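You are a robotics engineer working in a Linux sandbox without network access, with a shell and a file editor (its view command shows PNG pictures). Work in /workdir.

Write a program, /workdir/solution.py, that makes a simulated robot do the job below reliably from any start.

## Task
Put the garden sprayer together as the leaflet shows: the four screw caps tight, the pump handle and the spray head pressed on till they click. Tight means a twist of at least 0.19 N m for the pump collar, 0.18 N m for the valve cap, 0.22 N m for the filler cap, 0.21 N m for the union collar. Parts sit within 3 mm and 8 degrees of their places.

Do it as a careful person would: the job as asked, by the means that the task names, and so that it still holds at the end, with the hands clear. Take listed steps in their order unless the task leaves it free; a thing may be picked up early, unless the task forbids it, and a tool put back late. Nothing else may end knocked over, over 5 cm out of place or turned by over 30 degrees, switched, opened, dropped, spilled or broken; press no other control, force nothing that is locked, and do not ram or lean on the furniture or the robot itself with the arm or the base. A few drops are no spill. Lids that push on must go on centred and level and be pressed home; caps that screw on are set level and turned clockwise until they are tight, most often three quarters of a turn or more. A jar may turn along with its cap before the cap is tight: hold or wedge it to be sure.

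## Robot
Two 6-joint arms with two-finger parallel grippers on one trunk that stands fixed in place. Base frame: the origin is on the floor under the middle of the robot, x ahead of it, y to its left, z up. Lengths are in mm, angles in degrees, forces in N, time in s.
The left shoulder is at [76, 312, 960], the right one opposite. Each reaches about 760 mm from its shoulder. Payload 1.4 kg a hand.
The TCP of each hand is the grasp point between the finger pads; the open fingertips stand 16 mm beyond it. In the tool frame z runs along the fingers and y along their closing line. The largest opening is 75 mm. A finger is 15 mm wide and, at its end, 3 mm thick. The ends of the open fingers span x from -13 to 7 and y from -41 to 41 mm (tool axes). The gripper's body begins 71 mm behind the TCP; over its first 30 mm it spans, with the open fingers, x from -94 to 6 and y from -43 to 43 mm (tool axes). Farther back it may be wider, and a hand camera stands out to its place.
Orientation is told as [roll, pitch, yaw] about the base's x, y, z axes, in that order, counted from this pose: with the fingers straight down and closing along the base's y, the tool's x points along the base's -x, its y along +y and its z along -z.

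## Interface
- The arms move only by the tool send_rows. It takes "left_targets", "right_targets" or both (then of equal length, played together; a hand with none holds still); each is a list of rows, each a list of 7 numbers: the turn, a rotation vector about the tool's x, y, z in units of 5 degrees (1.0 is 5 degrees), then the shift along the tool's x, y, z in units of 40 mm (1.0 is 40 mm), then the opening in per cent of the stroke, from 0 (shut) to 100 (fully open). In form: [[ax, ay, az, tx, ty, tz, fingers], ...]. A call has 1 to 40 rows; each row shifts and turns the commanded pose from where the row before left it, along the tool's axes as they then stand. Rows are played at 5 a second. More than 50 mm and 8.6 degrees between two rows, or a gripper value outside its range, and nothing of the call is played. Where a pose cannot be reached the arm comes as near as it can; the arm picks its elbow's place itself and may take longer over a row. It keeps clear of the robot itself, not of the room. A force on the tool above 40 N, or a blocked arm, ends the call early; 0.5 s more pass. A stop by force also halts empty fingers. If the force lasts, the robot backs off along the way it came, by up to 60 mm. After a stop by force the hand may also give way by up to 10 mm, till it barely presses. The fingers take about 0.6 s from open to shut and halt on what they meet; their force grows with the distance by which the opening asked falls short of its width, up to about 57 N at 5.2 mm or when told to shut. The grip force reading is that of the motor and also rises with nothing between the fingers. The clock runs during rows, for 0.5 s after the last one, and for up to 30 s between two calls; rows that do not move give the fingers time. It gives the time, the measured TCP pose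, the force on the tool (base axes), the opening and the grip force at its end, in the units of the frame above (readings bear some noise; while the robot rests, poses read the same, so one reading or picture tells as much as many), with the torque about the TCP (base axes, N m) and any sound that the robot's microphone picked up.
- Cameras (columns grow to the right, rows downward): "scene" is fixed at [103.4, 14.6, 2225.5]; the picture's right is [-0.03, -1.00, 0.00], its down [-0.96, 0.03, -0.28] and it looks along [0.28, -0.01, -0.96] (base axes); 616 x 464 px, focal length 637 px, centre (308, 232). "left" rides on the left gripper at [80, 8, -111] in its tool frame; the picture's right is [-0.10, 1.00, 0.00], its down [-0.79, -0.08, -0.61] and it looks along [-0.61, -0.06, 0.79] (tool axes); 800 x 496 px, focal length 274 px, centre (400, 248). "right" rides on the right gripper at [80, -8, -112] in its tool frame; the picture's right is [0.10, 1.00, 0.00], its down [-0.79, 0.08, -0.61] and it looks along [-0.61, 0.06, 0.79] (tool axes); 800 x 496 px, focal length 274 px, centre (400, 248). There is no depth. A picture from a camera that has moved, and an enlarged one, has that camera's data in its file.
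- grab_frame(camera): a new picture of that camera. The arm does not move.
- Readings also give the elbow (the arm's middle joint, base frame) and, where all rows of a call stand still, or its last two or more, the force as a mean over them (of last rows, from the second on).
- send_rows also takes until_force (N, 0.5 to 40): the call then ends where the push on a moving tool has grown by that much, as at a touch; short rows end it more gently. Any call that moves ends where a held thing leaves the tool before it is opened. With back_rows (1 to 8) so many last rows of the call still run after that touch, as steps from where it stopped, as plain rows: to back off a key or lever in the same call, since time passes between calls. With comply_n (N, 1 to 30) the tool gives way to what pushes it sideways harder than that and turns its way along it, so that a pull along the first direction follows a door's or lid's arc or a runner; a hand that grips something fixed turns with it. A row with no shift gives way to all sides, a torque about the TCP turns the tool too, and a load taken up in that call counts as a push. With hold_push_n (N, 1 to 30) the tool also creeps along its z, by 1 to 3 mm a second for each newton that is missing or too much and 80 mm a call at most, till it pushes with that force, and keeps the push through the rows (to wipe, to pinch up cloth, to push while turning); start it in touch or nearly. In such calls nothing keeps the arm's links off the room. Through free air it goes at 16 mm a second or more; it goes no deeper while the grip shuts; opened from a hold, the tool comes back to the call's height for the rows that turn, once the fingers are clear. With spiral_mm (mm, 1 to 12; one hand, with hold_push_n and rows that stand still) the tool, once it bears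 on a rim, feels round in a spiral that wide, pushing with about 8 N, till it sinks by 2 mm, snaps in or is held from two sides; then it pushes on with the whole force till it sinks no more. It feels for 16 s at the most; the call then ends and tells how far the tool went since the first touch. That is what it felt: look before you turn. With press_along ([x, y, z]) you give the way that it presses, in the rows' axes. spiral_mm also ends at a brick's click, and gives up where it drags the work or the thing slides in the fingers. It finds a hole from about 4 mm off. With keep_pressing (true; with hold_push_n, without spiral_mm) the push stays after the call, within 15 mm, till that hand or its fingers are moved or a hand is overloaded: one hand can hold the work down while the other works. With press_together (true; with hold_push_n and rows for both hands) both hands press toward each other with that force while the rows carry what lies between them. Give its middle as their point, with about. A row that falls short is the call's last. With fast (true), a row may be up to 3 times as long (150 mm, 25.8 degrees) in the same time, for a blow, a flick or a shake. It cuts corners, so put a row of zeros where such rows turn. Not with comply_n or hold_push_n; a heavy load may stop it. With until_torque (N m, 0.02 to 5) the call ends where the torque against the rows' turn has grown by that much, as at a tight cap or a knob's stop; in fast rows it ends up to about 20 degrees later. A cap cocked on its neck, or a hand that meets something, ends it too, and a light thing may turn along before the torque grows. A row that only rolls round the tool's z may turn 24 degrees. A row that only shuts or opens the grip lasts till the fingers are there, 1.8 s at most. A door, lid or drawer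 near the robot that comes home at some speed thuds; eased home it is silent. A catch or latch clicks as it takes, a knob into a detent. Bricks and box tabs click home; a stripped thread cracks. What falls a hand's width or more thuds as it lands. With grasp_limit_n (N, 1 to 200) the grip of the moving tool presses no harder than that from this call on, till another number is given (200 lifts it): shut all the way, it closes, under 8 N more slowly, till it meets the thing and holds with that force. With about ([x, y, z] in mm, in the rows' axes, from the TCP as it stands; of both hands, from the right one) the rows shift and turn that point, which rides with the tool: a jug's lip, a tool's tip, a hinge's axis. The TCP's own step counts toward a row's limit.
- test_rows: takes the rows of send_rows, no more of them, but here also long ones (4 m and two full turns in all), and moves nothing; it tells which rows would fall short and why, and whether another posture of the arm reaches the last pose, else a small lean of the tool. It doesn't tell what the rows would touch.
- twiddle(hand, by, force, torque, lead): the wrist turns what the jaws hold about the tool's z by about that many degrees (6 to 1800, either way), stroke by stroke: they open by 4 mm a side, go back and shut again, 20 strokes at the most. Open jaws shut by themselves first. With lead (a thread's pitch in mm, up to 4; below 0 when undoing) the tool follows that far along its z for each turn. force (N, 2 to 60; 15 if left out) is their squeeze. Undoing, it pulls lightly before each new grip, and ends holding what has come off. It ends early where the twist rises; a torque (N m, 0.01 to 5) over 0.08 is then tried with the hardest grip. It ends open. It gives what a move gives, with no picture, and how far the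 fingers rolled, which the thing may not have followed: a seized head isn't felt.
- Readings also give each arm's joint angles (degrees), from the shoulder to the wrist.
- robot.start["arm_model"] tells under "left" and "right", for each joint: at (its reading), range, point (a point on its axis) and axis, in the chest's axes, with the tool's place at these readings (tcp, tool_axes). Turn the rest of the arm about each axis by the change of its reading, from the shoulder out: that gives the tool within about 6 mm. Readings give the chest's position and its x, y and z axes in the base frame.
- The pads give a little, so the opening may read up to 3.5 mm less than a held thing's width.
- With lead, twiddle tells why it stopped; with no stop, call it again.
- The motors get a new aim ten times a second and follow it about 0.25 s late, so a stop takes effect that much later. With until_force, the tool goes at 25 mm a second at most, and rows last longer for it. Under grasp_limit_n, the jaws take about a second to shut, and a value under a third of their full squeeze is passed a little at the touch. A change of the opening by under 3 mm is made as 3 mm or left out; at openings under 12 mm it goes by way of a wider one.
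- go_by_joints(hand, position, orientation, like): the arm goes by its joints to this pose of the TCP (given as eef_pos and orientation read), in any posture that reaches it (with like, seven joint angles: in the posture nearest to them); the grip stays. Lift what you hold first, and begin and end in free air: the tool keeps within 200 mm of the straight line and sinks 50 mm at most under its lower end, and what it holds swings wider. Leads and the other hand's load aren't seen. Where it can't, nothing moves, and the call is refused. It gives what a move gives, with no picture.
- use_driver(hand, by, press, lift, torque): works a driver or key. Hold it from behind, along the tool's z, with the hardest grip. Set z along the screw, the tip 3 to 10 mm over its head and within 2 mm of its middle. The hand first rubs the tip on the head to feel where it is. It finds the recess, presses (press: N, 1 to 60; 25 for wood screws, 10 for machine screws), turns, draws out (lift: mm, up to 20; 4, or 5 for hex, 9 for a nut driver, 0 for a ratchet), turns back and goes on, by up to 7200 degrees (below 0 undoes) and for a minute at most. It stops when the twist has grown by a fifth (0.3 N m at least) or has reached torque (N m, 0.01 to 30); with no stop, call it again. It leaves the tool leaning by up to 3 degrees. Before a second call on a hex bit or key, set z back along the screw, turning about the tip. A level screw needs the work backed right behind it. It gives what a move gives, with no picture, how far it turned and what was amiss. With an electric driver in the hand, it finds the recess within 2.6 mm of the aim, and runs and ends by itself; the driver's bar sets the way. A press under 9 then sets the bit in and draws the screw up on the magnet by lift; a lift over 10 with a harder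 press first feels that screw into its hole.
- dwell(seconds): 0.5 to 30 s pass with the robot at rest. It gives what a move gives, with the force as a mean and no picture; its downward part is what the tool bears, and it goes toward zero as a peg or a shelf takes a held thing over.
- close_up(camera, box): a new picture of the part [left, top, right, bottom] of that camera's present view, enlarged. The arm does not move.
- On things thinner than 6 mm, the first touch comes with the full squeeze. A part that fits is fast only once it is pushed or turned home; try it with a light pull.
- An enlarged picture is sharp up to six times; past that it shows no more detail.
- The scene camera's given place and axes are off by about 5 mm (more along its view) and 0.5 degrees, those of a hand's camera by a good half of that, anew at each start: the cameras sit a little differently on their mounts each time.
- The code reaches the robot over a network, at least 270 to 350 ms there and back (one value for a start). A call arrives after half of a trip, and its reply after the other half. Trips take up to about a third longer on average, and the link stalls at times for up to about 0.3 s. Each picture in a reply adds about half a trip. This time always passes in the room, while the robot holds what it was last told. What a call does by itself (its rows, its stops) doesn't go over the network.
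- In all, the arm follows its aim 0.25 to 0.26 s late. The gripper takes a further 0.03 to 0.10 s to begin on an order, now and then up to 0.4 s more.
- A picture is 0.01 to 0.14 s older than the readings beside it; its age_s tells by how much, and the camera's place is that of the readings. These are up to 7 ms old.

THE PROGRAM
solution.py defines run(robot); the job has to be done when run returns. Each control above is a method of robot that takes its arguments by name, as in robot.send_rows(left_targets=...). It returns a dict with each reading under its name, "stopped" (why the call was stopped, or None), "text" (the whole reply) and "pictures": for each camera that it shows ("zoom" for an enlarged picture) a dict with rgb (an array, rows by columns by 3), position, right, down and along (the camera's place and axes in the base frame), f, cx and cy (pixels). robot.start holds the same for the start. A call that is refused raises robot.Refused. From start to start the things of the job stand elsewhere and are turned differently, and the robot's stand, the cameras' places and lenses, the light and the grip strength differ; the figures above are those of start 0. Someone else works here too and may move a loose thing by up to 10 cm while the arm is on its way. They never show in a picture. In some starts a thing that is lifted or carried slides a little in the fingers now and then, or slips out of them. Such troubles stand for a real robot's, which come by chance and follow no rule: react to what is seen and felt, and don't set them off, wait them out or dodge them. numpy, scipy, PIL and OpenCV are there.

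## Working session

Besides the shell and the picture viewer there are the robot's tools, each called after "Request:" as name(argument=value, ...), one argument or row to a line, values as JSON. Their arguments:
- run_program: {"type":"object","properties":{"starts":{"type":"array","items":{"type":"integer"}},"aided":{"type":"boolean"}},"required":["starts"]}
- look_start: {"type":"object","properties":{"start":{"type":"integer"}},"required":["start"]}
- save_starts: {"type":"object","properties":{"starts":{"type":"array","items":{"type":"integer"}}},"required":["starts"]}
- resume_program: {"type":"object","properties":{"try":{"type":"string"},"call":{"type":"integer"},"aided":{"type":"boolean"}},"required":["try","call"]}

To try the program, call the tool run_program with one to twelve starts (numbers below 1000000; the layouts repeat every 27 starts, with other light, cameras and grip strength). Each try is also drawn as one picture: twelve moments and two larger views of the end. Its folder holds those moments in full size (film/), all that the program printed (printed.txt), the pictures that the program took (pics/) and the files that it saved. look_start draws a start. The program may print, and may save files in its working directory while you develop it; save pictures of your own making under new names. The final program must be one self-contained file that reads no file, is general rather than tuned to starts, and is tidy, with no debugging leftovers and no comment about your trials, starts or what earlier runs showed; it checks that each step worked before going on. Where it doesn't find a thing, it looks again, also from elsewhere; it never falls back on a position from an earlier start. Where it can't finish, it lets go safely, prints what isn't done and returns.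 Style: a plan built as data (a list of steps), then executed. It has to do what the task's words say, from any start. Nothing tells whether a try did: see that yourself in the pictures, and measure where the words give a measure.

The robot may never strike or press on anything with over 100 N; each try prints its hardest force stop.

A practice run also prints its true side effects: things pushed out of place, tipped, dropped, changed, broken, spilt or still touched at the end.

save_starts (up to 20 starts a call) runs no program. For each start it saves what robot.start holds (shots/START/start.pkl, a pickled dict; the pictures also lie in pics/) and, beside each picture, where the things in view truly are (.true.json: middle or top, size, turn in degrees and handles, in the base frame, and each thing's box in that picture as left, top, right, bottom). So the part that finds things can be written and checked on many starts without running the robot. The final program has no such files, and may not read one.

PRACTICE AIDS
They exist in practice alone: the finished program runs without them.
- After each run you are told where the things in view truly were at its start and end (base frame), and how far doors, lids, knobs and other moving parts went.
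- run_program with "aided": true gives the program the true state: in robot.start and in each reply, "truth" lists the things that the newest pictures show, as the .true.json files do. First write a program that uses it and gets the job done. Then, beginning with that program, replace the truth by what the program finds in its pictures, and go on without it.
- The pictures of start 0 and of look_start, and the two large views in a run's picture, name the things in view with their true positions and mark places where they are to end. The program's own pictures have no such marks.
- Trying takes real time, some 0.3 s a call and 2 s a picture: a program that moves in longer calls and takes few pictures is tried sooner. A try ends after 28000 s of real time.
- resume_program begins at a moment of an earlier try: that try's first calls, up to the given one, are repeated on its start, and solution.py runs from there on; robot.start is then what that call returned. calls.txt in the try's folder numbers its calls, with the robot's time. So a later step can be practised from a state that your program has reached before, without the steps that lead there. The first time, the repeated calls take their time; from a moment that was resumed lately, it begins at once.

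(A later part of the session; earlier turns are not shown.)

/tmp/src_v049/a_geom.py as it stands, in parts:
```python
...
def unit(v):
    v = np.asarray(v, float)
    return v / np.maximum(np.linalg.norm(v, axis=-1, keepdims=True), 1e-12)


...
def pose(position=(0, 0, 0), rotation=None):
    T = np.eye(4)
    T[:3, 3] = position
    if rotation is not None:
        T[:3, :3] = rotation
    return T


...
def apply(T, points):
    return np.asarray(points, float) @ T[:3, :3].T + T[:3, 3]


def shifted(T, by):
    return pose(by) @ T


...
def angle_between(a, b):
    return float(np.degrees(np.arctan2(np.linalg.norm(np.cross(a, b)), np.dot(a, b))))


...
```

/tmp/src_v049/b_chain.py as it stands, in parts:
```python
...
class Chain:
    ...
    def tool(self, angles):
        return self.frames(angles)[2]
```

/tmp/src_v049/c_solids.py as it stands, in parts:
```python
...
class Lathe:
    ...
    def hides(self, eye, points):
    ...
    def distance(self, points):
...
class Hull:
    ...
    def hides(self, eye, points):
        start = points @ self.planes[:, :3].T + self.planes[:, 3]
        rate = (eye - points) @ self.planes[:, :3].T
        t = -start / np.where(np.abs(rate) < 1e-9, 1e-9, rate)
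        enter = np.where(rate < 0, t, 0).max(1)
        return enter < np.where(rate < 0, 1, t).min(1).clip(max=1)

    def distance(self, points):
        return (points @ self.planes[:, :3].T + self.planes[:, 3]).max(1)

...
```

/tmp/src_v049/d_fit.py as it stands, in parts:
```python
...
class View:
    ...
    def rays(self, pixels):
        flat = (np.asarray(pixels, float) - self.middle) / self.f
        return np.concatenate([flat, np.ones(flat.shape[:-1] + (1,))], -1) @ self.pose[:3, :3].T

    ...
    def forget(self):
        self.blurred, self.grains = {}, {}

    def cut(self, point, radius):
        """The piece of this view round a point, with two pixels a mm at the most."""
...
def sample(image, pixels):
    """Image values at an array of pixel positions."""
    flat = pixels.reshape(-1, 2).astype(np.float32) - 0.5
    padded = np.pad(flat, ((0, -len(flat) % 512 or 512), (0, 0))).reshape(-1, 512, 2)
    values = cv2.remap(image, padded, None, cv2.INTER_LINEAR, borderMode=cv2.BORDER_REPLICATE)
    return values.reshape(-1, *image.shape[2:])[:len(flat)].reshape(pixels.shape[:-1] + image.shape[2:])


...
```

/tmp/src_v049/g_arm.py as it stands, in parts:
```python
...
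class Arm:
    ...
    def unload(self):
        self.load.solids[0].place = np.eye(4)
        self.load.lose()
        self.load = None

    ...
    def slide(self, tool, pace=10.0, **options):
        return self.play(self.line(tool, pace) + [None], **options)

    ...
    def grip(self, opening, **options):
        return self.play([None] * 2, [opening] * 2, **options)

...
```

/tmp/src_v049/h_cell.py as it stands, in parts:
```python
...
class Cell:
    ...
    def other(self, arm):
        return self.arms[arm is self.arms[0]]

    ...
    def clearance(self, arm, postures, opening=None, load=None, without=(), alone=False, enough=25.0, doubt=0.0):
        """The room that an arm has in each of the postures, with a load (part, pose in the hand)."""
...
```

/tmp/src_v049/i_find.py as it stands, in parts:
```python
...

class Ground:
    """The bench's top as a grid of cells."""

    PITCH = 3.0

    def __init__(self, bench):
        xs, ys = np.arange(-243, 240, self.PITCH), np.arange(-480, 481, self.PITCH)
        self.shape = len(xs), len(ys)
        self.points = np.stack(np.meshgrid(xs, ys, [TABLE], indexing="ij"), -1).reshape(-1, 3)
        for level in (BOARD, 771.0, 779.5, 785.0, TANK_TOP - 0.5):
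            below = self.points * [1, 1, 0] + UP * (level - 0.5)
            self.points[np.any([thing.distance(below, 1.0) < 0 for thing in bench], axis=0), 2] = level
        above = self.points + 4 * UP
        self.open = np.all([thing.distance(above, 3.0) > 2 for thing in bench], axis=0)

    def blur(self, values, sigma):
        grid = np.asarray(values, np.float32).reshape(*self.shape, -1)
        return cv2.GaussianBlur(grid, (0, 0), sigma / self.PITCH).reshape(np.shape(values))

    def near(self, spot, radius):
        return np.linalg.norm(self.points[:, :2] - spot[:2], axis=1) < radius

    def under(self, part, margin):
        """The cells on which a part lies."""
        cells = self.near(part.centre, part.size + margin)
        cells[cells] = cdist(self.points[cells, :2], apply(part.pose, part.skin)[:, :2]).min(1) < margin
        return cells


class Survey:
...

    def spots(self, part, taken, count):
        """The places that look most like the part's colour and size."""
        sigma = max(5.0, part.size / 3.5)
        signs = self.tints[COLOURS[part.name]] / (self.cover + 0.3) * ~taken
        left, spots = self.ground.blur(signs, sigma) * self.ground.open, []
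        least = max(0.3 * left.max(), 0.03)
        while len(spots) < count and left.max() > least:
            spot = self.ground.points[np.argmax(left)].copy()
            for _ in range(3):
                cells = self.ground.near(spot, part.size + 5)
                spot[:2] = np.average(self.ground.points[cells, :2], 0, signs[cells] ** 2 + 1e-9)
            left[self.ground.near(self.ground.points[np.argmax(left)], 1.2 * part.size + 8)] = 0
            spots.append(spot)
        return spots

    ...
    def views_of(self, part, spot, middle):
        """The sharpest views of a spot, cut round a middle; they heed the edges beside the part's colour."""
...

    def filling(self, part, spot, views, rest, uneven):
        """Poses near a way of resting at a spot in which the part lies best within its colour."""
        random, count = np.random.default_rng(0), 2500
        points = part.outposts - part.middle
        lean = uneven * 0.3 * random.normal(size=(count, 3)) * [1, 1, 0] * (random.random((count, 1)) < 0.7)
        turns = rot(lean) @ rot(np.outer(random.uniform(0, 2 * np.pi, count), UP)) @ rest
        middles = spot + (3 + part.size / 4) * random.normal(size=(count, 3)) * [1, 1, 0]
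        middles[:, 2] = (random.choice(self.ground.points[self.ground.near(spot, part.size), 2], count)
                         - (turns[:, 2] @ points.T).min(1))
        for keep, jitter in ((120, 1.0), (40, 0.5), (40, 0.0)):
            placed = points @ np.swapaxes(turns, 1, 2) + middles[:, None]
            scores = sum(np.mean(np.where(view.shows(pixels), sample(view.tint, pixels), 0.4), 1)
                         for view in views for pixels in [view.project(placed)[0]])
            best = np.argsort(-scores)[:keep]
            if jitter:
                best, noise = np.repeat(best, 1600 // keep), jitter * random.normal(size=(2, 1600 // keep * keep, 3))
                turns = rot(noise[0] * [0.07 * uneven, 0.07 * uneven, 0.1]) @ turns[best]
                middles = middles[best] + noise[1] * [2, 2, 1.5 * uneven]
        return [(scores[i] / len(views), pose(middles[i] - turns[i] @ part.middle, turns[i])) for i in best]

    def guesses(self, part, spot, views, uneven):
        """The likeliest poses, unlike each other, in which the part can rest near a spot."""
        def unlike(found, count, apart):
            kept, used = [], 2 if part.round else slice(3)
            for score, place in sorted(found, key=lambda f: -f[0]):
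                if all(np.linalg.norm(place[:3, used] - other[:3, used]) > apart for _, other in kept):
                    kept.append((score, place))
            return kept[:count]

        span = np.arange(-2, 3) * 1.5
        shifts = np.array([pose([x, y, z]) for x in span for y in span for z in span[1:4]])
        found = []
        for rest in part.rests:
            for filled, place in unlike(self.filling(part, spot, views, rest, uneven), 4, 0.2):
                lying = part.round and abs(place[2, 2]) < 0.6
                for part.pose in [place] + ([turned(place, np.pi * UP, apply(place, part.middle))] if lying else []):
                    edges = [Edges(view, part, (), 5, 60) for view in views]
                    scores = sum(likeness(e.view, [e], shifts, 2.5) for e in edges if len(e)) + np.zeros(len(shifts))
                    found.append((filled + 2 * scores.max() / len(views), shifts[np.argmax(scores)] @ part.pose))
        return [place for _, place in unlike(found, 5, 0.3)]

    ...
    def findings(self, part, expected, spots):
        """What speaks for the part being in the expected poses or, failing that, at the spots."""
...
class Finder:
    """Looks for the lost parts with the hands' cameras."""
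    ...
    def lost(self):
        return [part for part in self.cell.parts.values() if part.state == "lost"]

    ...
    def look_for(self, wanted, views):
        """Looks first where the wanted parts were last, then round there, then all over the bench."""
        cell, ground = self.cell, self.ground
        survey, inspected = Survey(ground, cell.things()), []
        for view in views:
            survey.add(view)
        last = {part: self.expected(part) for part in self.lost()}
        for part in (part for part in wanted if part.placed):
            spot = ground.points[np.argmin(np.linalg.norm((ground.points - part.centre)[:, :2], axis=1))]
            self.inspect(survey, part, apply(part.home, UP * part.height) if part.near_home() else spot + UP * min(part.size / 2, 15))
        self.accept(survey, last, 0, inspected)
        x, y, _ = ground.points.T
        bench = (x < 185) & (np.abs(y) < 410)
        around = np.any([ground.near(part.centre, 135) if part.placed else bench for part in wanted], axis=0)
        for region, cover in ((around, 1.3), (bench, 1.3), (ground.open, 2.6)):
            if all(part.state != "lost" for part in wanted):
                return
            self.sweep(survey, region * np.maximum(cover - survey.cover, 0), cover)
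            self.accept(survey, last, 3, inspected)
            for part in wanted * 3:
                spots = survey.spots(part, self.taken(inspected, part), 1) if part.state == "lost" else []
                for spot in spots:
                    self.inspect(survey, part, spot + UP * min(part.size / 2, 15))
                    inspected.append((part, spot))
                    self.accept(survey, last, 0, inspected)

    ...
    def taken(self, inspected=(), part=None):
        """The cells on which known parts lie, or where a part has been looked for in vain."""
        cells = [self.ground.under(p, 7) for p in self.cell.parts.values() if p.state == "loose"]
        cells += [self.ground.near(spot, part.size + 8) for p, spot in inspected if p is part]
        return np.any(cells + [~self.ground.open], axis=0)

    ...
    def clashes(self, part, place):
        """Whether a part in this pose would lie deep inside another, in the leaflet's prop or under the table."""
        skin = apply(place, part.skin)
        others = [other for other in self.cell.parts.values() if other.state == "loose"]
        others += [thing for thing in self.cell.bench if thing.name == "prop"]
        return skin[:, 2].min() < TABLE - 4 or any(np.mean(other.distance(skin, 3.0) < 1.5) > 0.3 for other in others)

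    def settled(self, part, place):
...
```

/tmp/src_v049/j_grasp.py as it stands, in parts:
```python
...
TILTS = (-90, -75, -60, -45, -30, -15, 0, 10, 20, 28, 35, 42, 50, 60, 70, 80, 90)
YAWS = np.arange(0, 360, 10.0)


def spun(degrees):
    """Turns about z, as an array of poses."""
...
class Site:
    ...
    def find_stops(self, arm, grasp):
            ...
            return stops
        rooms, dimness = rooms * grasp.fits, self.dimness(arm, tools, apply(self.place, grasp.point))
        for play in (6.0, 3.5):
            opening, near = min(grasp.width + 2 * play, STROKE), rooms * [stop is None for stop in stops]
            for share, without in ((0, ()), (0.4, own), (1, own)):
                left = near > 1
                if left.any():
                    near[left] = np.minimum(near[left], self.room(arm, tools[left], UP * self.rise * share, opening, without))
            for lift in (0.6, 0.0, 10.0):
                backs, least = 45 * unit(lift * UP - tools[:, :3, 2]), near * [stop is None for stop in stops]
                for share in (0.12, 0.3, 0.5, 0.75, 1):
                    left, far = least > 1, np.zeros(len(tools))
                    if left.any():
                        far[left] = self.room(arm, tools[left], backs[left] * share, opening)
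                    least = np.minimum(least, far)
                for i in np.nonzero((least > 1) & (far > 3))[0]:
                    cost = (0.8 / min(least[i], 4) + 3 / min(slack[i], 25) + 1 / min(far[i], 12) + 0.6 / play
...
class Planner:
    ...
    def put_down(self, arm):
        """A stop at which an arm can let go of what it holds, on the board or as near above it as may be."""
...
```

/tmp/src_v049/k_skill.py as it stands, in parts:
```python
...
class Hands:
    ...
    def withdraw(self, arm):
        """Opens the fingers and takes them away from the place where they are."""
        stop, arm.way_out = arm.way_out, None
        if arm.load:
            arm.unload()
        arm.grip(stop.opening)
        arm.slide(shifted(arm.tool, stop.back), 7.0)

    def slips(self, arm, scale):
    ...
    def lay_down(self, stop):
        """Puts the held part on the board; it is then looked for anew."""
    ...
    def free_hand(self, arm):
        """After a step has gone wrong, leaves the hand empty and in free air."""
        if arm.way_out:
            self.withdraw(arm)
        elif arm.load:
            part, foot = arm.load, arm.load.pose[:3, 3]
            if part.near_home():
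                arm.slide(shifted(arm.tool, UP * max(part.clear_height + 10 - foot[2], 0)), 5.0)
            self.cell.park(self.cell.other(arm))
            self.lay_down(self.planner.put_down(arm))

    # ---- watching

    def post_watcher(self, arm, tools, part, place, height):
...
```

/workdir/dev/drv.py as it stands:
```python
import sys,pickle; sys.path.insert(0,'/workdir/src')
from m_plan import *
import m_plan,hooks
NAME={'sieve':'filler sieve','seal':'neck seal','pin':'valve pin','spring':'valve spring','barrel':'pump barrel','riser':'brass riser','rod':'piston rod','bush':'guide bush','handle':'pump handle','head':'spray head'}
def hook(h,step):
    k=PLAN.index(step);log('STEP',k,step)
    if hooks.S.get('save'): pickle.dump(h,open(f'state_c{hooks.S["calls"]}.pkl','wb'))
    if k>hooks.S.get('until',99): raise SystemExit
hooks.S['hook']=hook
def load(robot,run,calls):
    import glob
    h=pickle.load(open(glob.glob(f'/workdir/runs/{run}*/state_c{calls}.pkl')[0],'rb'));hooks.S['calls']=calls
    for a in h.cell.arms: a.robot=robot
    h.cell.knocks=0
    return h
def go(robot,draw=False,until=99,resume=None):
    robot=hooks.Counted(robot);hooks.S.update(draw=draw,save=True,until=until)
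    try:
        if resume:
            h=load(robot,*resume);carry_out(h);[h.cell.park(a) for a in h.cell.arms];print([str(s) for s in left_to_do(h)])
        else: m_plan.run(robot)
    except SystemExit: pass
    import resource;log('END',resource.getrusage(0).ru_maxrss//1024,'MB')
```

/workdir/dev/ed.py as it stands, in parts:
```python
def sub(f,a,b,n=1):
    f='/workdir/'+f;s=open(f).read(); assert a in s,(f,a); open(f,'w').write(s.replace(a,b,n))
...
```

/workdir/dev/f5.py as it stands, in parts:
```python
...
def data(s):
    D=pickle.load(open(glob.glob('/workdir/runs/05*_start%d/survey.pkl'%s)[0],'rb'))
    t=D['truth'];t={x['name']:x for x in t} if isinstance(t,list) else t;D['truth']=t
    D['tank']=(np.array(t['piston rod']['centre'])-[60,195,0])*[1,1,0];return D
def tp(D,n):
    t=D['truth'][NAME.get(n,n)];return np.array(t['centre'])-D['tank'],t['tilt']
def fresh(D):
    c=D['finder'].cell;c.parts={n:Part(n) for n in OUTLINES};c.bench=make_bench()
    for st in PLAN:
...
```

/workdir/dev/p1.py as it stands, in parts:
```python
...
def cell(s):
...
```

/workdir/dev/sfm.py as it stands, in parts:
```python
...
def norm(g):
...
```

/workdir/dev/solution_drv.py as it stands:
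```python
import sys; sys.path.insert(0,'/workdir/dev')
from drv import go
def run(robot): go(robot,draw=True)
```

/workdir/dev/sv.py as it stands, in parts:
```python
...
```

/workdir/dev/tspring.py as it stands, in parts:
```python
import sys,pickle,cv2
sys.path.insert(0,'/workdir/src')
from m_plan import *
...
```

View /tmp/a.jpg

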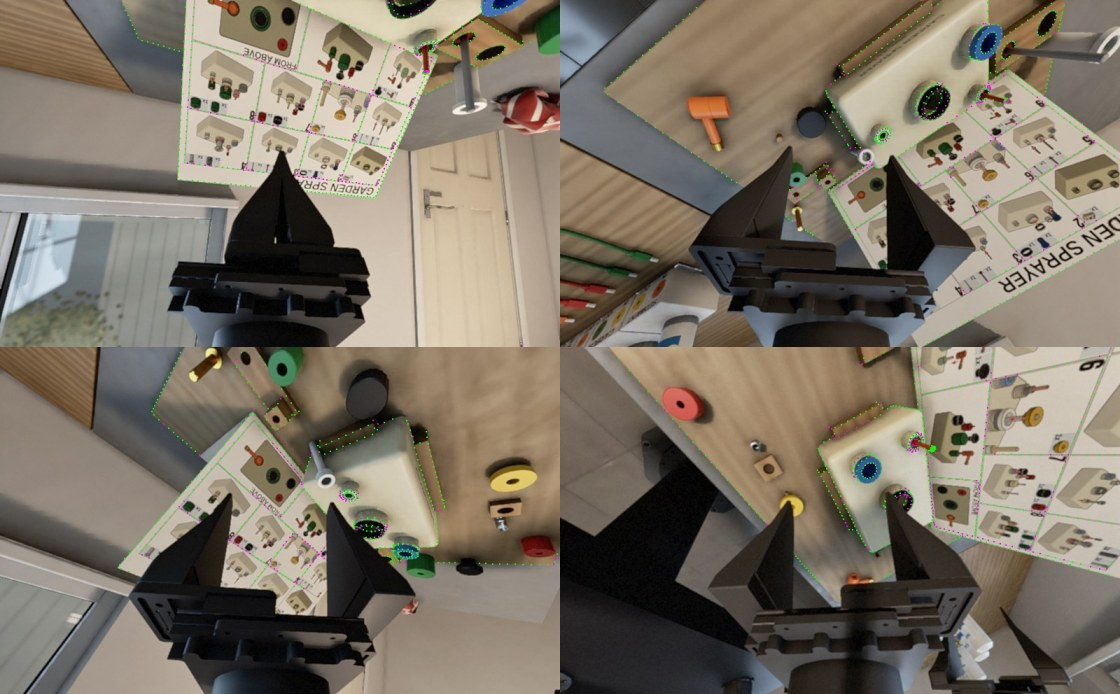

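```bash
cd /workdir/dev; cat ed.py; cat > /tmp/e1.py <<'E'
from ed import sub
sub('src/k_skill.py','''        stop, arm.way_out = arm.way_out, None
        if arm.load:
            arm.unload()
        arm.grip(stop.opening)
        arm.slide(shifted(arm.tool, stop.back), 7.0)
''','''        stop, arm.way_out, arm.grasp = arm.way_out, None, None
        if arm.load:
            arm.unload()
        arm.grip(stop.opening)
        arm.slide(shifted(arm.tool, stop.back), 7.0)

    def back_off(self, arm):
        """Opens fingers that have lost their part, as they may have shut on another, and leaves by the roomiest way."""
        def room(back):
            postures, slack = arm.postures([shifted(arm.tool, back * share) for share in (0.2, 0.4, 0.7, 1)])
            return np.minimum(self.cell.clearance(arm, postures), 8).sum() - 100 * (slack.min() < 0)

        grasp, arm.grasp = arm.grasp, None
        arm.grip(min(grasp.width + 9, STROKE))
        if self.cell.clearance(arm, arm.angles)[0] < 15:
            arm.slide(shifted(arm.tool, max((45 * unit(lift * UP - arm.tool[:3, 2]) for lift in LIFTS), key=room)), 7.0)
''')
sub('src/k_skill.py','''            self.lay_down(self.planner.put_down(arm))
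''','''            self.lay_down(self.planner.put_down(arm))
        elif arm.grasp:
            self.back_off(arm)
''')
sub('src/j_grasp.py','''YAWS = np.arange(0, 360, 10.0)
''','''YAWS = np.arange(0, 360, 10.0)
# How far a hand rises for each mm that it draws back along its fingers.
LIFTS = (0.6, 0.0, 10.0)
''')
sub('src/j_grasp.py','for lift in (0.6, 0.0, 10.0):','for lift in LIFTS:')
sub('src/i_find.py','''    def spots(self, part, taken, count):
        """The places that look most like the part's colour and size."""
        sigma = max(5.0, part.size / 3.5)
        signs = self.tints[COLOURS[part.name]] / (self.cover + 0.3) * ~taken
        left, spots = self.ground.blur(signs, sigma) * self.ground.open, []
        least = max(0.3 * left.max(), 0.03)
''','''    def spots(self, part, taken, count):
        """The places that look most like the part's colour and shape."""
        signs = self.tints[COLOURS[part.name]] / (self.cover + 0.3) * ~taken
        left, spots = self.ground.match(signs, part) * self.ground.open, []
        least = max(0.25 * left.max(), 0.015)
''')
sub('src/i_find.py','''    def near(self, spot, radius):
''','''    def match(self, signs, part):
        """How well the signs round each cell fill a resting part's footprint, of any heading, and end there."""
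        reach = int((part.size + 15) / self.PITCH)
        distances = self.PITCH * np.hypot(*np.mgrid[-reach:reach + 1, -reach:reach + 1])
        grid, matches = signs.reshape(self.shape).astype(np.float32), []
        for rest in part.rests:
            radii = np.linalg.norm((part.skin[::3] - part.middle) @ rest[:2].T, axis=1)
            inside = np.exp(-0.5 * ((distances[..., None] - radii) / 2.5) ** 2).sum(-1) / np.maximum(distances, 4)
            around = np.abs(distances - radii.max() - 11) < 4
            matches.append(cv2.filter2D(grid, -1, inside / inside.sum() - 0.4 * around / around.sum()))
        return np.max(matches, axis=0).ravel()

    def near(self, spot, radius):
''')
sub('src/i_find.py','''        """Whether a part in this pose would lie deep inside another, in the leaflet's prop or under the table."""
        skin = apply(place, part.skin)
        others = [other for other in self.cell.parts.values() if other.state == "loose"]
        others += [thing for thing in self.cell.bench if thing.name == "prop"]
        return skin[:, 2].min() < TABLE - 4 or any(np.mean(other.distance(skin, 3.0) < 1.5) > 0.3 for other in others)
''','''        """Whether a part in this pose would lie deep inside another, in a neck or the leaflet's prop, or under the table."""
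        skin = apply(place, part.skin)
        others = [(other, 1.5) for other in self.cell.parts.values() if other.state == "loose"]
        others += [(thing, -1.0) for thing in self.cell.bench if thing.name in ("necks", "prop")]
        return skin[:, 2].min() < TABLE - 4 or any(np.mean(other.distance(skin, 3.0) < gap_) > 0.3 for other, gap_ in others)
''')
E
python /tmp/e1.py 2>&1 || PYTHONPATH=. python /tmp/e1.py; cd ..; cat > solution.py <<'E'
import sys; sys.path.insert(0,'/workdir/dev')
from drv import *
import i_find
def run(robot):
    orig=i_find.Finder.accept
    def accept(self,survey,last,count,inspected):
        if count==3:
            for v in survey.views: v.forget()
            pickle.dump(dict(finder=self,survey=survey,last=last),open('survey.pkl','wb'))
            raise SystemExit
        return orig(self,survey,last,count,inspected)
    i_find.Finder.accept=accept
    go(robot,draw=False,resume=('049_start202',177))
E
```

```text
def sub(f,a,b,n=1):
    f='/workdir/'+f;s=open(f).read(); assert a in s,(f,a); open(f,'w').write(s.replace(a,b,n))
def cut(f,a,b,new):
    f='/workdir/'+f;s=open(f).read();i=s.index(a);j=s.index(b,i) if b else len(s);open(f,'w').write(s[:i]+new+s[j:])
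Traceback (most recent call last):
  File "/tmp/e1.py", line 1, in <module>
    from ed import sub
ModuleNotFoundError: No module named 'ed'
```

Request:
resume_program(
  try="049_start202",
  call=177,
)

```text
start 202: the program ran to its end; ended at 447 s after 23 calls; force stops 0; side effects: none; picture: runs/051_start202/film.png
truly, at the start (base frame, mm): neck seal middle [342.0, 119.0, 768.0], turned -73.0 degrees; pump barrel middle [654.0, 253.0, 808.0], turned -150.0 degrees; piston rod middle [610.0, 162.0, 832.0], turned -90.0 degrees; guide bush middle [396.0, 5.0, 770.0], turned -142.0 degrees; valve pin middle [436.0, 87.0, 786.0], turned -168.0 degrees; valve spring middle [404.0, 113.0, 772.0], turned -168.0 degrees; filler sieve middle [423.0, -66.0, 783.0], turned -19.0 degrees; dip tube middle [610.0, -223.0, 811.0], turned -90.0 degrees; brass riser middle [644.0, -318.0, 793.0], turned 44.0 degrees; pump collar middle [539.0, 260.0, 783.0], turned 115.0 degrees; pump handle middle [452.0, 268.0, 777.0], turned 7.0 degrees; valve cap middle [364.0, 186.0, 775.0], turned 42.0 degrees; filler cap middle [508.0, -182.0, 774.0], turned -140.0 degrees; union collar middle [567.0, -261.0, 778.0], turned 97.0 degrees; spray head middle [432.0, -289.0, 773.0], turned -34.0 degrees; green tube middle [431.0, -634.0, 754.0]
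truly, at the end (base frame, mm): neck seal middle [551.0, -33.0, 858.0], turned -82.0 degrees; pump barrel middle [654.0, 253.0, 808.0], turned -150.0 degrees; piston rod middle [610.0, 162.0, 832.0], turned -90.0 degrees; guide bush middle [396.0, 5.0, 770.0], turned -142.0 degrees; valve pin middle [592.0, 43.0, 864.0], turned -171.0 degrees; valve spring middle [404.0, 113.0, 772.0], turned -168.0 degrees; filler sieve middle [521.0, 43.0, 840.0], turned -7.0 degrees; dip tube middle [586.0, -147.0, 808.0], turned -106.0 degrees; brass riser middle [644.0, -318.0, 793.0], turned 44.0 degrees; pump collar middle [539.0, 260.0, 783.0], turned 115.0 degrees; pump handle middle [452.0, 268.0, 777.0], turned 7.0 degrees; valve cap middle [364.0, 186.0, 775.0], turned 42.0 degrees; filler cap middle [508.0, -182.0, 774.0], turned -140.0 degrees; union collar middle [567.0, -261.0, 778.0], turned 97.0 degrees; spray head middle [432.0, -289.0, 773.0], turned -34.0 degrees; leaflet middle [752.0, -33.0, 895.0], turned -90.0 degrees
```

```bash
cd /workdir; cp dev/solution_drv.py solution.py; rm -rf runs/051*/pics; cat > dev/f7.py <<'E'
import sys,pickle,glob,time,os; sys.path.insert(0,'/workdir/dev')
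from drv import *
os.chdir('/tmp')
D=pickle.load(open('/workdir/runs/051_start202/survey.pkl','rb'));F,sv=D['finder'],D['survey'];p=F.cell.parts['dip tube'];g=F.ground
print(p.centre,angle_between(p.axis,UP),len(sv.views),[s[:2].round() for s in sv.spots(p,F.taken(),6)],[r[2,2].round(2) for r in p.rests])
place=p.pose
for xy in ([33,-108],[45,-120],[25,-130],[50,-100]):
    spot=g.points[np.argmin(np.linalg.norm(g.points[:,:2]-xy,axis=1))]
    t=time.time();fs=sv.findings(p,[],[spot])
    for f in sorted(fs,key=lambda f:-f.evidence)[:2]: print(spot,apply(f.pose,p.middle),round(angle_between(f.pose[:3,2],UP)),np.array(f[2:]),round(time.time()-t))
views=sv.views_of(p,np.array([36,-114,800.]),np.array([36,-114,808.]))
ims=[np.hstack([cv2.resize(v.rgb,(300,300)),cv2.cvtColor(cv2.resize((v.tint*255).astype('u1'),(300,300)),8)]) for v in views]
cv2.imwrite('/tmp/a.jpg',np.vstack([np.hstack(ims[:2]),np.hstack(ims[2:4])])[...,::-1])
E
python dev/f7.py
```

```text
[  32.59 -107.95  972.81] 1.0766408056116978 7 [array([ 125., -430.]), array([  6., -28.]), array([154., 308.]), array([-55., 316.]), array([41., 62.]), array([  23., -100.])] [0.07, -1.0]
[  33. -108.  785.] [ 70.47 -83.17 814.41] 63 [-10.72  -0.34   0.52  15.82] 1
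[  33. -108.  785.] [ 69.4  -74.66 809.87] 45 [-15.55  -0.32   0.59  29.74] 1
[  45. -120.  762.] [  55.73 -104.17  816.09] 47 [-8.39 -0.28  0.47 31.51] 1
[  45. -120.  762.] [ 45.65 -97.03 830.84] 139 [-12.76  -0.32   0.66  33.16] 1
[  24. -129.  762.] [ 47.51 -92.87 826.55] 125 [-0.84 -0.1   0.47 32.59] 1
[  24. -129.  762.] [  48.91 -100.49  819.91] 131 [-1.77 -0.35  0.19 32.13] 1
[ 51.  -99.  837.2] [ 35.07 -89.69 809.13] 34 [ 7.26  0.1   0.65 31.7 ] 1
[ 51.  -99.  837.2] [  76.27 -106.64  805.09] 48 [-6.22 -0.16  0.55 29.59] 1
```

View /tmp/a.jpg

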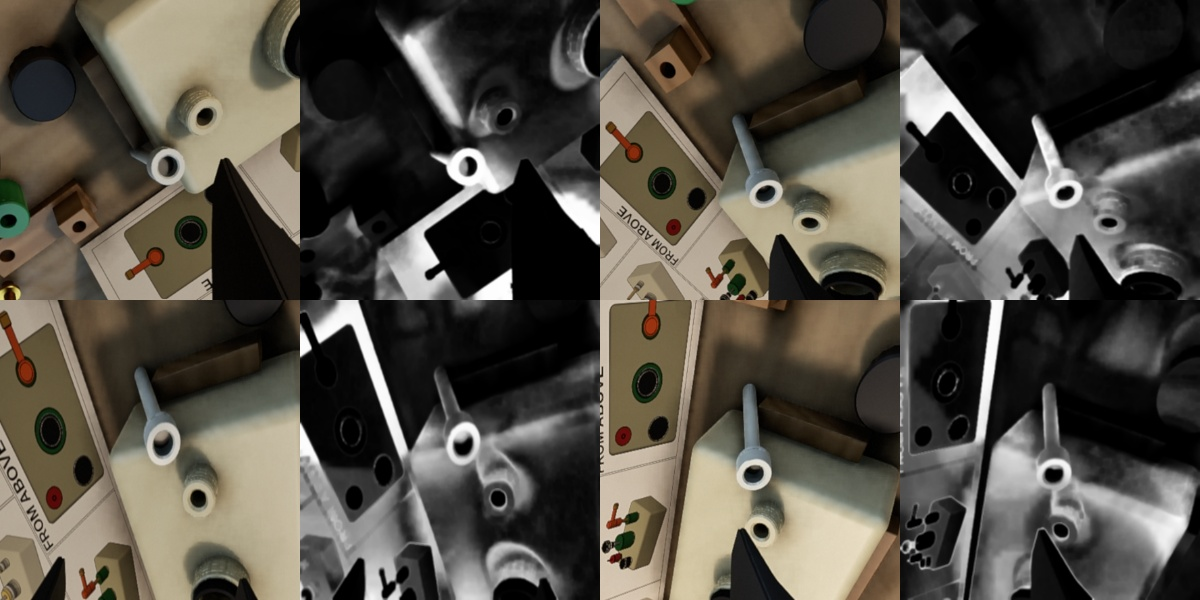

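```bash
cd /workdir/dev; cat > /tmp/e2.py <<'E'
from ed import sub,cut
cut('src/i_find.py','    def filling(self','        for keep, jitter in ((120','''    def lying(self, part, spot, rest, uneven):
        """Turns and middles with which a part lies near a spot, in about one of its ways of resting."""
        random, count = np.random.default_rng(0), 2500
        lean = uneven * 0.3 * random.normal(size=(count, 3)) * [1, 1, 0] * (random.random((count, 1)) < 0.7)
        turns = rot(lean) @ rot(np.outer(random.uniform(0, 2 * np.pi, count), UP)) @ rest
        middles = spot + (3 + part.size / 4) * random.normal(size=(count, 3)) * [1, 1, 0]
        middles[:, 2] = (random.choice(self.ground.points[self.ground.near(spot, part.size), 2], count)
                         - (turns[:, 2] @ (part.outposts - part.middle).T).min(1))
        return turns, middles

    def leaning(self, part, spot):
        """Turns and middles with which a part stands on the ground near a spot and leans on something higher."""
        random, count = np.random.default_rng(0), 60000
        turns = Rotation.from_quat(random.normal(size=(count, 4))).as_matrix()
        middles = (spot + (5 + part.size / 2) * random.normal(size=(count, 3))) * [1, 1, 0]
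        placed = (part.outposts - part.middle) @ np.swapaxes(turns, 1, 2) + middles[:, None]
        levels = self.ground.levels(placed)
        depths = levels - placed[..., 2]
        middles[:, 2] = depths.max(1)
        feet = depths[np.arange(count), placed[..., 2].argmin(1)] > middles[:, 2] - 6
        propped = np.ptp(levels, axis=1) > 1
        kept = np.argsort(~(feet & propped), kind="stable")[:8000]
        return turns[kept], middles[kept]

    def filling(self, part, views, turns, middles, uneven):
        """Poses near the given ones in which the part lies best within its colour."""
        random, points = np.random.default_rng(1), part.outposts - part.middle
''')
sub('src/i_find.py','''        for rest in part.rests:
            for filled, place in unlike(self.filling(part, spot, views, rest, uneven), 4, 0.2):
''','''        families = [self.lying(part, spot, rest, uneven) for rest in part.rests]
        for family in families + ([self.leaning(part, spot)] if uneven else []):
            for filled, place in unlike(self.filling(part, views, *family, uneven), 4, 0.2):
''')
sub('src/i_find.py','''    def near(self, spot, radius):
''','''    def levels(self, points):
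        cells = np.clip(np.rint((points - self.points[0])[..., :2] / self.PITCH).astype(int), 0, np.subtract(self.shape, 1))
        return self.points[:, 2].reshape(self.shape)[cells[..., 0], cells[..., 1]]

    def near(self, spot, radius):
''')
E
PYTHONPATH=. python /tmp/e2.py; cd ..; python dev/f7.py; grep -n "def likeness" -A22 src/d_fit.py
```

```text
[  32.59 -107.95  972.81] 1.0766408056116978 7 [array([ 125., -430.]), array([  6., -28.]), array([154., 308.]), array([-55., 316.]), array([41., 62.]), array([  23., -100.])] [0.07, -1.0]
[  33. -108.  785.] [ 109.25 -104.85  769.79] 90 [ 5.76  0.26  0.75 25.85] 2
[  33. -108.  785.] [ 109.14 -105.09  770.05] 90 [ 4.44  0.26  0.69 25.87] 2
[  45. -120.  762.] [ 106.28 -151.68  773.71] 99 [ 7.55  0.17  0.68 26.11] 2
[  45. -120.  762.] [ 109.4  -142.32  769.63] 90 [ 5.87  0.17  0.68 25.81] 2
[  24. -129.  762.] [ 109.08 -160.92  770.4 ] 90 [ 3.37  0.16  0.58 25.72] 2
[  24. -129.  762.] [ 102.67 -157.21  781.3 ] 69 [-2.48 -0.27  0.24 26.65] 2
[ 51.  -99.  837.2] [ 109.22 -132.28  770.08] 91 [ 5.    0.13  0.7  25.89] 2
[ 51.  -99.  837.2] [ 108.88 -126.29  770.34] 89 [ 2.76  0.19  0.6  25.93] 2
282:def likeness(view, edges, moves, blur):
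283-    """How well the edges lie on the picture's after each of an array of rigid moves."""
284-    points, across = (np.concatenate([getattr(e, name) for e in edges]) for name in ("points", "across"))
285-    doubled = np.column_stack([across[:, 0] ** 2 - across[:, 1] ** 2, 2 * across[:, 0] * across[:, 1]])
286-    scores = []
287-    for batch in np.array_split(moves, 1 + len(moves) * len(points) // 200000):
288-        pixels = view.project(points @ np.swapaxes(batch[:, :3, :3], 1, 2) + batch[:, None, :3, 3])[0]
289-        found = np.sum(sample(view.grain(blur), pixels) * doubled, 2)
290-        scores.append(np.mean(found * view.shows(pixels), 1))
291-    return np.concatenate(scores)
292-
293-
294-def moves_of(twists_, centre):
295-    """Rigid moves for an array of twists that are small at the centre."""
296-    moves = np.tile(np.eye(4), (len(twists_), 1, 1))
297-    moves[:, :3, :3] = rot(twists_[:, 3:])
298-    moves[:, :3, 3] = centre + twists_[:, :3] + np.cross(twists_[:, 3:], centre) - moves[:, :3, :3] @ centre
299-    return moves
```

```bash
cd /workdir; grep -n "class View" -A75 src/d_fit.py | sed -n 1,95p
```

```text
10:class View:
11-    """A picture and the best known pose of its camera. Its blinds hide things in it alone."""
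12-
13-    def __init__(self, picture, place, blinds=()):
14-        self.rgb, self.f = picture["rgb"], picture["f"]
15-        self.middle = np.array([picture["cx"], picture["cy"]])
16-        self.size = np.array(self.rgb.shape[1::-1])
17-        self.pose, self.blinds, self.heed = place, list(blinds), 1.0
18-        self.forget()
19-
20-    @property
21-    def eye(self):
22-        return self.pose[:3, 3]
23-
24-    def project(self, points):
25-        p = apply(inv(self.pose), points)
26-        return self.middle + self.f * p[..., :2] / np.maximum(p[..., 2:], 1e-3), p[..., 2]
27-
28-    def rays(self, pixels):
29-        flat = (np.asarray(pixels, float) - self.middle) / self.f
30-        return np.concatenate([flat, np.ones(flat.shape[:-1] + (1,))], -1) @ self.pose[:3, :3].T
31-
32-    def shows(self, pixels, border=3):
33-        return np.all((pixels > border) & (pixels < self.size - border), axis=-1)
34-
35-    def smooth(self, sigma):
36-        sigma = float(0.8 * 1.5 ** np.round(np.log(max(sigma, 0.8) / 0.8) / np.log(1.5)))
37-        if sigma not in self.blurred:
38-            self.blurred = {sigma: cv2.GaussianBlur(self.rgb.astype(np.float32), (0, 0), sigma)}
39-        return self.blurred[sigma]
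40-
41-    def grain(self, blur):
42-        """The strength of the edges at each pixel, as a vector at twice their normal's angle."""
43-        if blur not in self.grains:
44-            image = self.smooth(blur)
45-            scale = 2.5 * blur / (image.mean(2) + 25)
46-            dx, dy = (cv2.Sobel(image, -1, *order, ksize=1) / 2 for order in ((1, 0), (0, 1)))
47-            xx, yy, xy = (dx * dx).sum(2), (dy * dy).sum(2), (dx * dy).sum(2)
48-            size = np.sqrt(xx + yy) + 1e-6
49-            strength = self.heed * size * scale / (size * scale + 0.15)
50-            self.grains = {blur: np.dstack([xx - yy, 2 * xy]) * (strength / size ** 2)[..., None]}
51-        return self.grains[blur].astype(np.float32, copy=False)
52-
53-    def forget(self):
54-        self.blurred, self.grains = {}, {}
55-
56-    def cut(self, point, radius):
57-        """The piece of this view round a point, with two pixels a mm at the most."""
58-        middle, depth = self.project(point)
59-        low = np.clip(middle - radius * self.f / depth, 0, self.size - 8).astype(int)
60-        high = np.clip(middle + radius * self.f / depth, low + 8, self.size).astype(int)
61-        scale = min(1.0, 2 * depth / self.f)
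62-        rgb = cv2.resize(self.rgb[low[1]:high[1], low[0]:high[0]], None, fx=scale, fy=scale,
63-                         interpolation=cv2.INTER_AREA)
64-        cx, cy = (self.middle - low) * scale
65-        return View(dict(rgb=rgb, f=self.f * scale, cx=cx, cy=cy), self.pose, self.blinds)
66-
67-    def sees(self, points, things):
68-        """Which of the points are in the picture and not hidden."""
69-        pixels, depth = self.project(points)
70-        seen = self.shows(pixels) & (depth > 30)
71-        for thing in self.blinds + list(things):
72-            seen[seen] = ~thing.hides(self.eye, points[seen])
73-        return seen
74-
75-
76-def sample(image, pixels):
77-    """Image values at an array of pixel positions."""
78-    flat = pixels.reshape(-1, 2).astype(np.float32) - 0.5
79-    padded = np.pad(flat, ((0, -len(flat) % 512 or 512), (0, 0))).reshape(-1, 512, 2)
80-    values = cv2.remap(image, padded, None, cv2.INTER_LINEAR, borderMode=cv2.BORDER_REPLICATE)
81-    return values.reshape(-1, *image.shape[2:])[:len(flat)].reshape(pixels.shape[:-1] + image.shape[2:])
82-
83-
84-class Edges:
85-    """The edge samples of a thing that a view shows."""
```

```bash
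cd /workdir; cat > dev/f8.py <<'E'
import sys,pickle,glob,time,os; sys.path.insert(0,'/workdir/dev')
from drv import *
os.chdir('/tmp')
D=pickle.load(open('/workdir/runs/051_start202/survey.pkl','rb'));F,sv=D['finder'],D['survey'];p=F.cell.parts['dip tube'];g=F.ground
true=np.array([36,-114,808.])
for mode in ('plain','dog','dog+mask','mask'):
  for xy in ([33,-108],[45,-120],[25,-130],[50,-100],[0,-100]):
    spot=g.points[np.argmin(np.linalg.norm(g.points[:,:2]-xy,axis=1))]
    views=sv.views_of(p,spot,spot+UP*p.size/2)
    for v in views:
        if 'mask' in mode:
            lf=F.cell.bench[2];ys,xs=np.mgrid[:v.size[1]:4,:v.size[0]:4];r=v.rays(np.stack([xs,ys],-1).reshape(-1,2))
            h=lf.hides(v.eye,v.eye+r*900).reshape(xs.shape).astype('f4');v.tint=v.tint*(1-0.8*cv2.resize(cv2.dilate(h,np.ones((3,3))),tuple(v.size)))
        if 'dog' in mode:
            s=p.radius*v.f/np.linalg.norm(v.eye-spot);v.tint=v.tint-0.8*cv2.GaussianBlur(v.tint,(0,0),s)+0.3
    t=time.time();fam=sv.leaning(p,spot);res=sv.filling(p,views,*fam,True)
    print(mode,spot,len(fam[0]),[(round(s,2),round(np.linalg.norm(apply(q,p.middle)-true)),round(angle_between(q[:3,2],UP))) for s,q in res[::8]],round(time.time()-t,1))
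E
python dev/f8.py
```

```text
plain [  33. -108.  785.] 8000 [(0.64, 61, 121), (0.63, 62, 85), (0.63, 44, 136), (0.62, 57, 49), (0.62, 60, 118)] 0.5
plain [  45. -120.  762.] 8000 [(0.67, 82, 88), (0.65, 74, 89), (0.64, 79, 89), (0.64, 76, 100), (0.63, 78, 99)] 0.4
plain [  24. -129.  762.] 8000 [(0.65, 85, 68), (0.64, 64, 128), (0.64, 90, 67), (0.63, 88, 65), (0.63, 87, 68)] 0.4
plain [ 51.  -99.  837.2] 8000 [(0.71, 80, 80), (0.7, 76, 85), (0.69, 78, 89), (0.69, 81, 82), (0.68, 77, 89)] 0.4
plain [  0.  -99.  837.2] 8000 [(0.7, 61, 94), (0.69, 65, 85), (0.69, 65, 99), (0.69, 60, 90), (0.69, 67, 84)] 0.5
dog [  33. -108.  785.] 8000 [(0.68, 81, 71), (0.65, 80, 69), (0.64, 79, 74), (0.63, 79, 71), (0.61, 78, 70)] 0.4
dog [  45. -120.  762.] 8000 [(0.64, 78, 109), (0.62, 79, 100), (0.62, 77, 103), (0.61, 74, 99), (0.61, 78, 85)] 0.4
dog [  24. -129.  762.] 8000 [(0.59, 77, 70), (0.57, 78, 68), (0.57, 78, 70), (0.56, 72, 42), (0.56, 68, 46)] 0.4
dog [ 51.  -99.  837.2] 8000 [(0.71, 79, 85), (0.68, 76, 93), (0.67, 77, 93), (0.67, 81, 83), (0.67, 77, 92)] 0.5
dog [  0.  -99.  837.2] 8000 [(0.56, 63, 132), (0.55, 65, 132), (0.55, 64, 131), (0.55, 64, 131), (0.54, 67, 84)] 0.4
dog+mask [  33. -108.  785.] 8000 [(0.57, 4, 26), (0.54, 8, 27), (0.53, 8, 26), (0.53, 9, 30), (0.53, 4, 25)] 0.4
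dog+mask [  45. -120.  762.] 8000 [(0.58, 3, 24), (0.56, 3, 23), (0.55, 3, 25), (0.55, 3, 26), (0.54, 2, 28)] 0.4
dog+mask [  24. -129.  762.] 8000 [(0.58, 1, 25), (0.56, 2, 24), (0.54, 2, 24), (0.54, 2, 26), (0.53, 2, 22)] 0.5
dog+mask [ 51.  -99.  837.2] 8000 [(0.58, 2, 24), (0.57, 3, 25), (0.56, 2, 22), (0.56, 2, 22), (0.55, 3, 23)] 0.4
dog+mask [  0.  -99.  837.2] 8000 [(0.6, 1, 24), (0.57, 5, 22), (0.55, 3, 24), (0.55, 68, 84), (0.54, 68, 87)] 0.4
mask [  33. -108.  785.] 8000 [(0.59, 5, 26), (0.57, 11, 30), (0.56, 9, 31), (0.56, 10, 31), (0.56, 64, 89)] 0.4
mask [  45. -120.  762.] 8000 [(0.59, 3, 25), (0.57, 82, 138), (0.56, 27, 28), (0.56, 6, 28), (0.56, 1, 24)] 0.5
mask [  24. -129.  762.] 8000 [(0.57, 2, 27), (0.55, 82, 144), (0.54, 6, 32), (0.54, 6, 29), (0.54, 6, 31)] 0.4
mask [ 51.  -99.  837.2] 8000 [(0.58, 4, 25), (0.58, 2, 23), (0.57, 6, 27), (0.57, 4, 26), (0.56, 4, 25)] 0.4
mask [  0.  -99.  837.2] 8000 [(0.68, 61, 91), (0.67, 62, 89), (0.67, 63, 98), (0.67, 67, 95), (0.66, 59, 90)] 0.4
```

```bash
cd /workdir/dev; cat > /tmp/e3.py <<'E'
from ed import sub,cut
sub('src/i_find.py','''        others = [(other, 1.5) for other in self.cell.parts.values() if other.state == "loose"]
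        others += [(thing, -1.0) for thing in self.cell.bench if thing.name in ("necks", "prop")]
        return skin[:, 2].min() < TABLE - 4 or any(np.mean(other.distance(skin, 3.0) < gap_) > 0.3 for other, gap_ in others)
''','''        others = [(other, 1.5) for other in self.cell.parts.values() if other.state == "loose"]
        others += [(named(self.cell.bench, "prop"), 1.5), (named(self.cell.bench, "necks"), -1.0)]
        return skin[:, 2].min() < TABLE - 4 or any(np.mean(other.distance(skin, 3.0) < near) > 0.3 for other, near in others)
''')
sub('src/i_find.py','''class Ground:''','''def named(things, name):
    return next(thing for thing in things if thing.name == name)


class Ground:''')
sub('src/i_find.py','''    def filling(self, part, views, turns, middles, uneven):
        """Poses near the given ones in which the part lies best within its colour."""
''','''    def standing_out(self, part, view, spot):
        """Where a view has a part's colour in a patch no wider than the part, and not on the leaflet."""
        pixels = np.stack(np.meshgrid(*(np.arange(0, size, 4) for size in view.size)), -1)
        leaflet = named(self.things, "leaflet").hides(view.eye, view.eye + 900 * view.rays(pixels.reshape(-1, 2)))
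        leaflet = cv2.dilate(leaflet.reshape(pixels.shape[:2]).astype(np.float32), np.ones((3, 3)))
        tint = view.tint * (1 - 0.8 * cv2.resize(leaflet, tuple(view.size)))
        return tint + 0.3 - 0.8 * cv2.GaussianBlur(tint, (0, 0), part.radius * view.f / np.linalg.norm(view.eye - spot))

    def filling(self, part, views, tints, turns, middles, uneven):
        """Poses near the given ones in which the part lies best within the views' tints."""
''')
sub('src/i_find.py','''sample(view.tint, pixels), 0.4), 1)
                         for view in views for pixels''','''sample(tint, pixels), 0.4), 1)
                         for view, tint in zip(views, tints) for pixels''')
sub('src/i_find.py','''        found = []
        families = [self.lying(part, spot, rest, uneven) for rest in part.rests]
        for family in families + ([self.leaning(part, spot)] if uneven else []):
            for filled, place in unlike(self.filling(part, views, *family, uneven), 4, 0.2):
''','''        found, tints = [], [view.tint for view in views]
        families = [(tints, *self.lying(part, spot, rest, uneven)) for rest in part.rests]
        if uneven:
            families.append(([self.standing_out(part, view, spot) for view in views], *self.leaning(part, spot)))
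        for family in families:
            for filled, place in unlike(self.filling(part, views, *family, uneven), 4, 0.2):
''')
sub('src/i_find.py','''min(part.size / 2, 15))
        self.accept(survey, last, 0, inspected)
''','''min(part.size / 2, 15))
            inspected.append((part, spot))
        self.accept(survey, last, 0, inspected)
''')
E
PYTHONPATH=. python /tmp/e3.py; cd ..; python dev/f7.py; cat > dev/f9.py <<'E'
from f5 import *
import sv as SV
os.chdir('/tmp')
sets=[(data,s) for s in (214,190,191,184,206,207,198,178,192,212)]+[(SV.data,int(f.split('start')[1].split('/')[0])) for f in sorted(glob.glob('/workdir/runs/02[3-5]_start*/data.pkl'))]
for fn,s in sets[int(sys.argv[1])::2]:
    D=fn(s);t0=time.time()
    if 'finder' not in D:
        D['finder']=D['f'];D['survey']=type('x',(),dict(views=D['views']))
    c,F,sv=fresh(D)
    last={part:[pose(STANDS[name]) for name in STANDS if name==part.name] for part in F.lost()}
    F.accept(sv,last,0,[]);F.accept(sv,last,3,[]);row=[]
    for n,p in c.parts.items():
        ce,tilt=tp(D,n)
        if p.state=='lost': row.append(n+':LOST')
        else:
            d=np.linalg.norm(p.centre-ce);a=angle_between(p.axis,UP);da=min(abs(a-tilt),abs(180-a-tilt) if p.reversible else 999)
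            if d>3 or da>4: row.append('%s:d%.1f t%.0f/%.0f'%(n,d,a,tilt))
    print(s,'%.0fs'%(time.time()-t0),' | '.join(row),flush=True)
E
cd dev; export OMP_NUM_THREADS=1 OPENBLAS_NUM_THREADS=1; (timeout 550 python f9.py 0 > /tmp/n0.txt 2>&1 &  timeout 550 python f9.py 1 > /tmp/n1.txt 2>&1; wait); cat /tmp/n0.txt /tmp/n1.txt
```

```text
[  32.59 -107.95  972.81] 1.0766408056116978 7 [array([ 125., -430.]), array([  6., -28.]), array([154., 308.]), array([-55., 316.]), array([41., 62.]), array([  23., -100.])] [0.07, -1.0]
[  33. -108.  785.] [  35.84 -114.31  807.73] 25 [36.46  0.4   0.59 32.06] 1
[  33. -108.  785.] [ 65.36 -84.95 812.11] 41 [-7.96 -0.4   0.44 15.89] 1
[  45. -120.  762.] [  35.87 -114.31  807.68] 25 [38.41  0.41  0.59 32.05] 1
[  45. -120.  762.] [  43.53 -106.56  828.6 ] 145 [-7.01 -0.23  0.58 33.3 ] 1
[  24. -129.  762.] [  35.86 -114.41  807.73] 25 [39.42  0.4   0.6  32.06] 2
[  24. -129.  762.] [ 46.9  -95.77 824.66] 129 [-3.1  -0.15  0.51 32.53] 2
[ 51.  -99.  837.2] [  35.9  -114.35  807.7 ] 25 [40.52  0.4   0.61 32.05] 2
[ 51.  -99.  837.2] [ 109.21 -117.47  769.93] 90 [ 5.39  0.23  0.76 25.89] 2
214 36s spring:LOST | union collar:LOST | pump collar:LOST | head:LOST
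191 50s seal:LOST | pin:LOST | spring:LOST | riser:LOST | bush:LOST | union collar:LOST | handle:LOST | head:LOST
206 39s spring:LOST | rod:LOST | bush:LOST | handle:LOST
198 31s seal:LOST | spring:LOST | barrel:LOST | handle:LOST
192 43s sieve:LOST | seal:LOST | pin:LOST | spring:LOST | barrel:LOST | filler cap:LOST | valve cap:LOST
54 34s spring:LOST | filler cap:LOST | handle:LOST | head:LOST
59 39s seal:LOST | spring:LOST | riser:LOST | bush:LOST | handle:LOST
71 29s spring:LOST | bush:LOST | handle:LOST
73 37s spring:LOST | bush:LOST | filler cap:LOST | handle:LOST
76 18s spring:LOST
78 25s pin:LOST | spring:LOST | valve cap:LOST | head:LOST
190 51s seal:LOST | spring:LOST | barrel:LOST | riser:LOST | bush:LOST | valve cap:LOST | handle:LOST
184 33s spring:LOST | barrel:LOST | riser:LOST
207 37s spring:LOST | valve cap:LOST | handle:LOST
178 44s spring:LOST | riser:LOST | filler cap:LOST | handle:LOST
212 47s pin:LOST | spring:LOST | barrel:LOST | riser:LOST | handle:LOST
58 51s seal:LOST | spring:LOST | bush:LOST | valve cap:LOST
64 30s seal:LOST | spring:LOST | valve cap:LOST
72 33s spring:LOST | valve cap:LOST | handle:LOST
75 27s seal:LOST | spring:LOST
77 36s seal:LOST | spring:LOST | riser:LOST | bush:LOST | handle:LOST | head:LOST
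80 35s spring:LOST | bush:LOST | valve cap:LOST
```

```bash
cd /workdir/dev; export OMP_NUM_THREADS=1 OPENBLAS_NUM_THREADS=1; mkdir -p /tmp/old; for f in f9 f5 sv drv; do sed "s#/workdir/src#/tmp/src_v049#; s#/workdir/dev#/tmp/old#" $f.py > /tmp/old/$f.py; done; cd /tmp/old; (timeout 550 python f9.py 0 > /tmp/o0.txt 2>&1 &  timeout 550 python f9.py 1 > /tmp/o1.txt 2>&1; wait); cat /tmp/o0.txt /tmp/o1.txt | sed 's/:LOST//g'; cat /tmp/o?.txt | grep -o LOST | wc -l;  cat /tmp/n?.txt | grep -o LOST | wc -l
```

```text
214 23s seal | spring | filler cap | union collar | head
191 29s seal | pin | spring | riser | bush | union collar | handle | head
206 22s spring | rod | bush | handle
198 20s seal | spring | barrel | handle
192 24s sieve | seal | pin | spring | barrel | filler cap | valve cap
54 32s seal | spring | filler cap | handle | head
59 26s seal | spring | riser | bush | handle
71 24s spring | bush | handle
73 26s spring | bush | filler cap | handle
76 20s spring
78 20s pin | spring | valve cap
190 31s seal | spring | barrel | riser | bush | filler cap | valve cap | handle
184 24s seal | spring | barrel | riser
207 24s spring | valve cap
178 24s spring | riser | filler cap | handle
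212 36s pin | spring | barrel | riser | handle
58 30s seal | spring | bush | valve cap
64 19s seal | spring | valve cap
72 26s spring | valve cap | handle
75 21s seal | spring | bush
77 33s seal | spring | riser | bush | handle | head
80 23s spring | bush | valve cap
94
91
```

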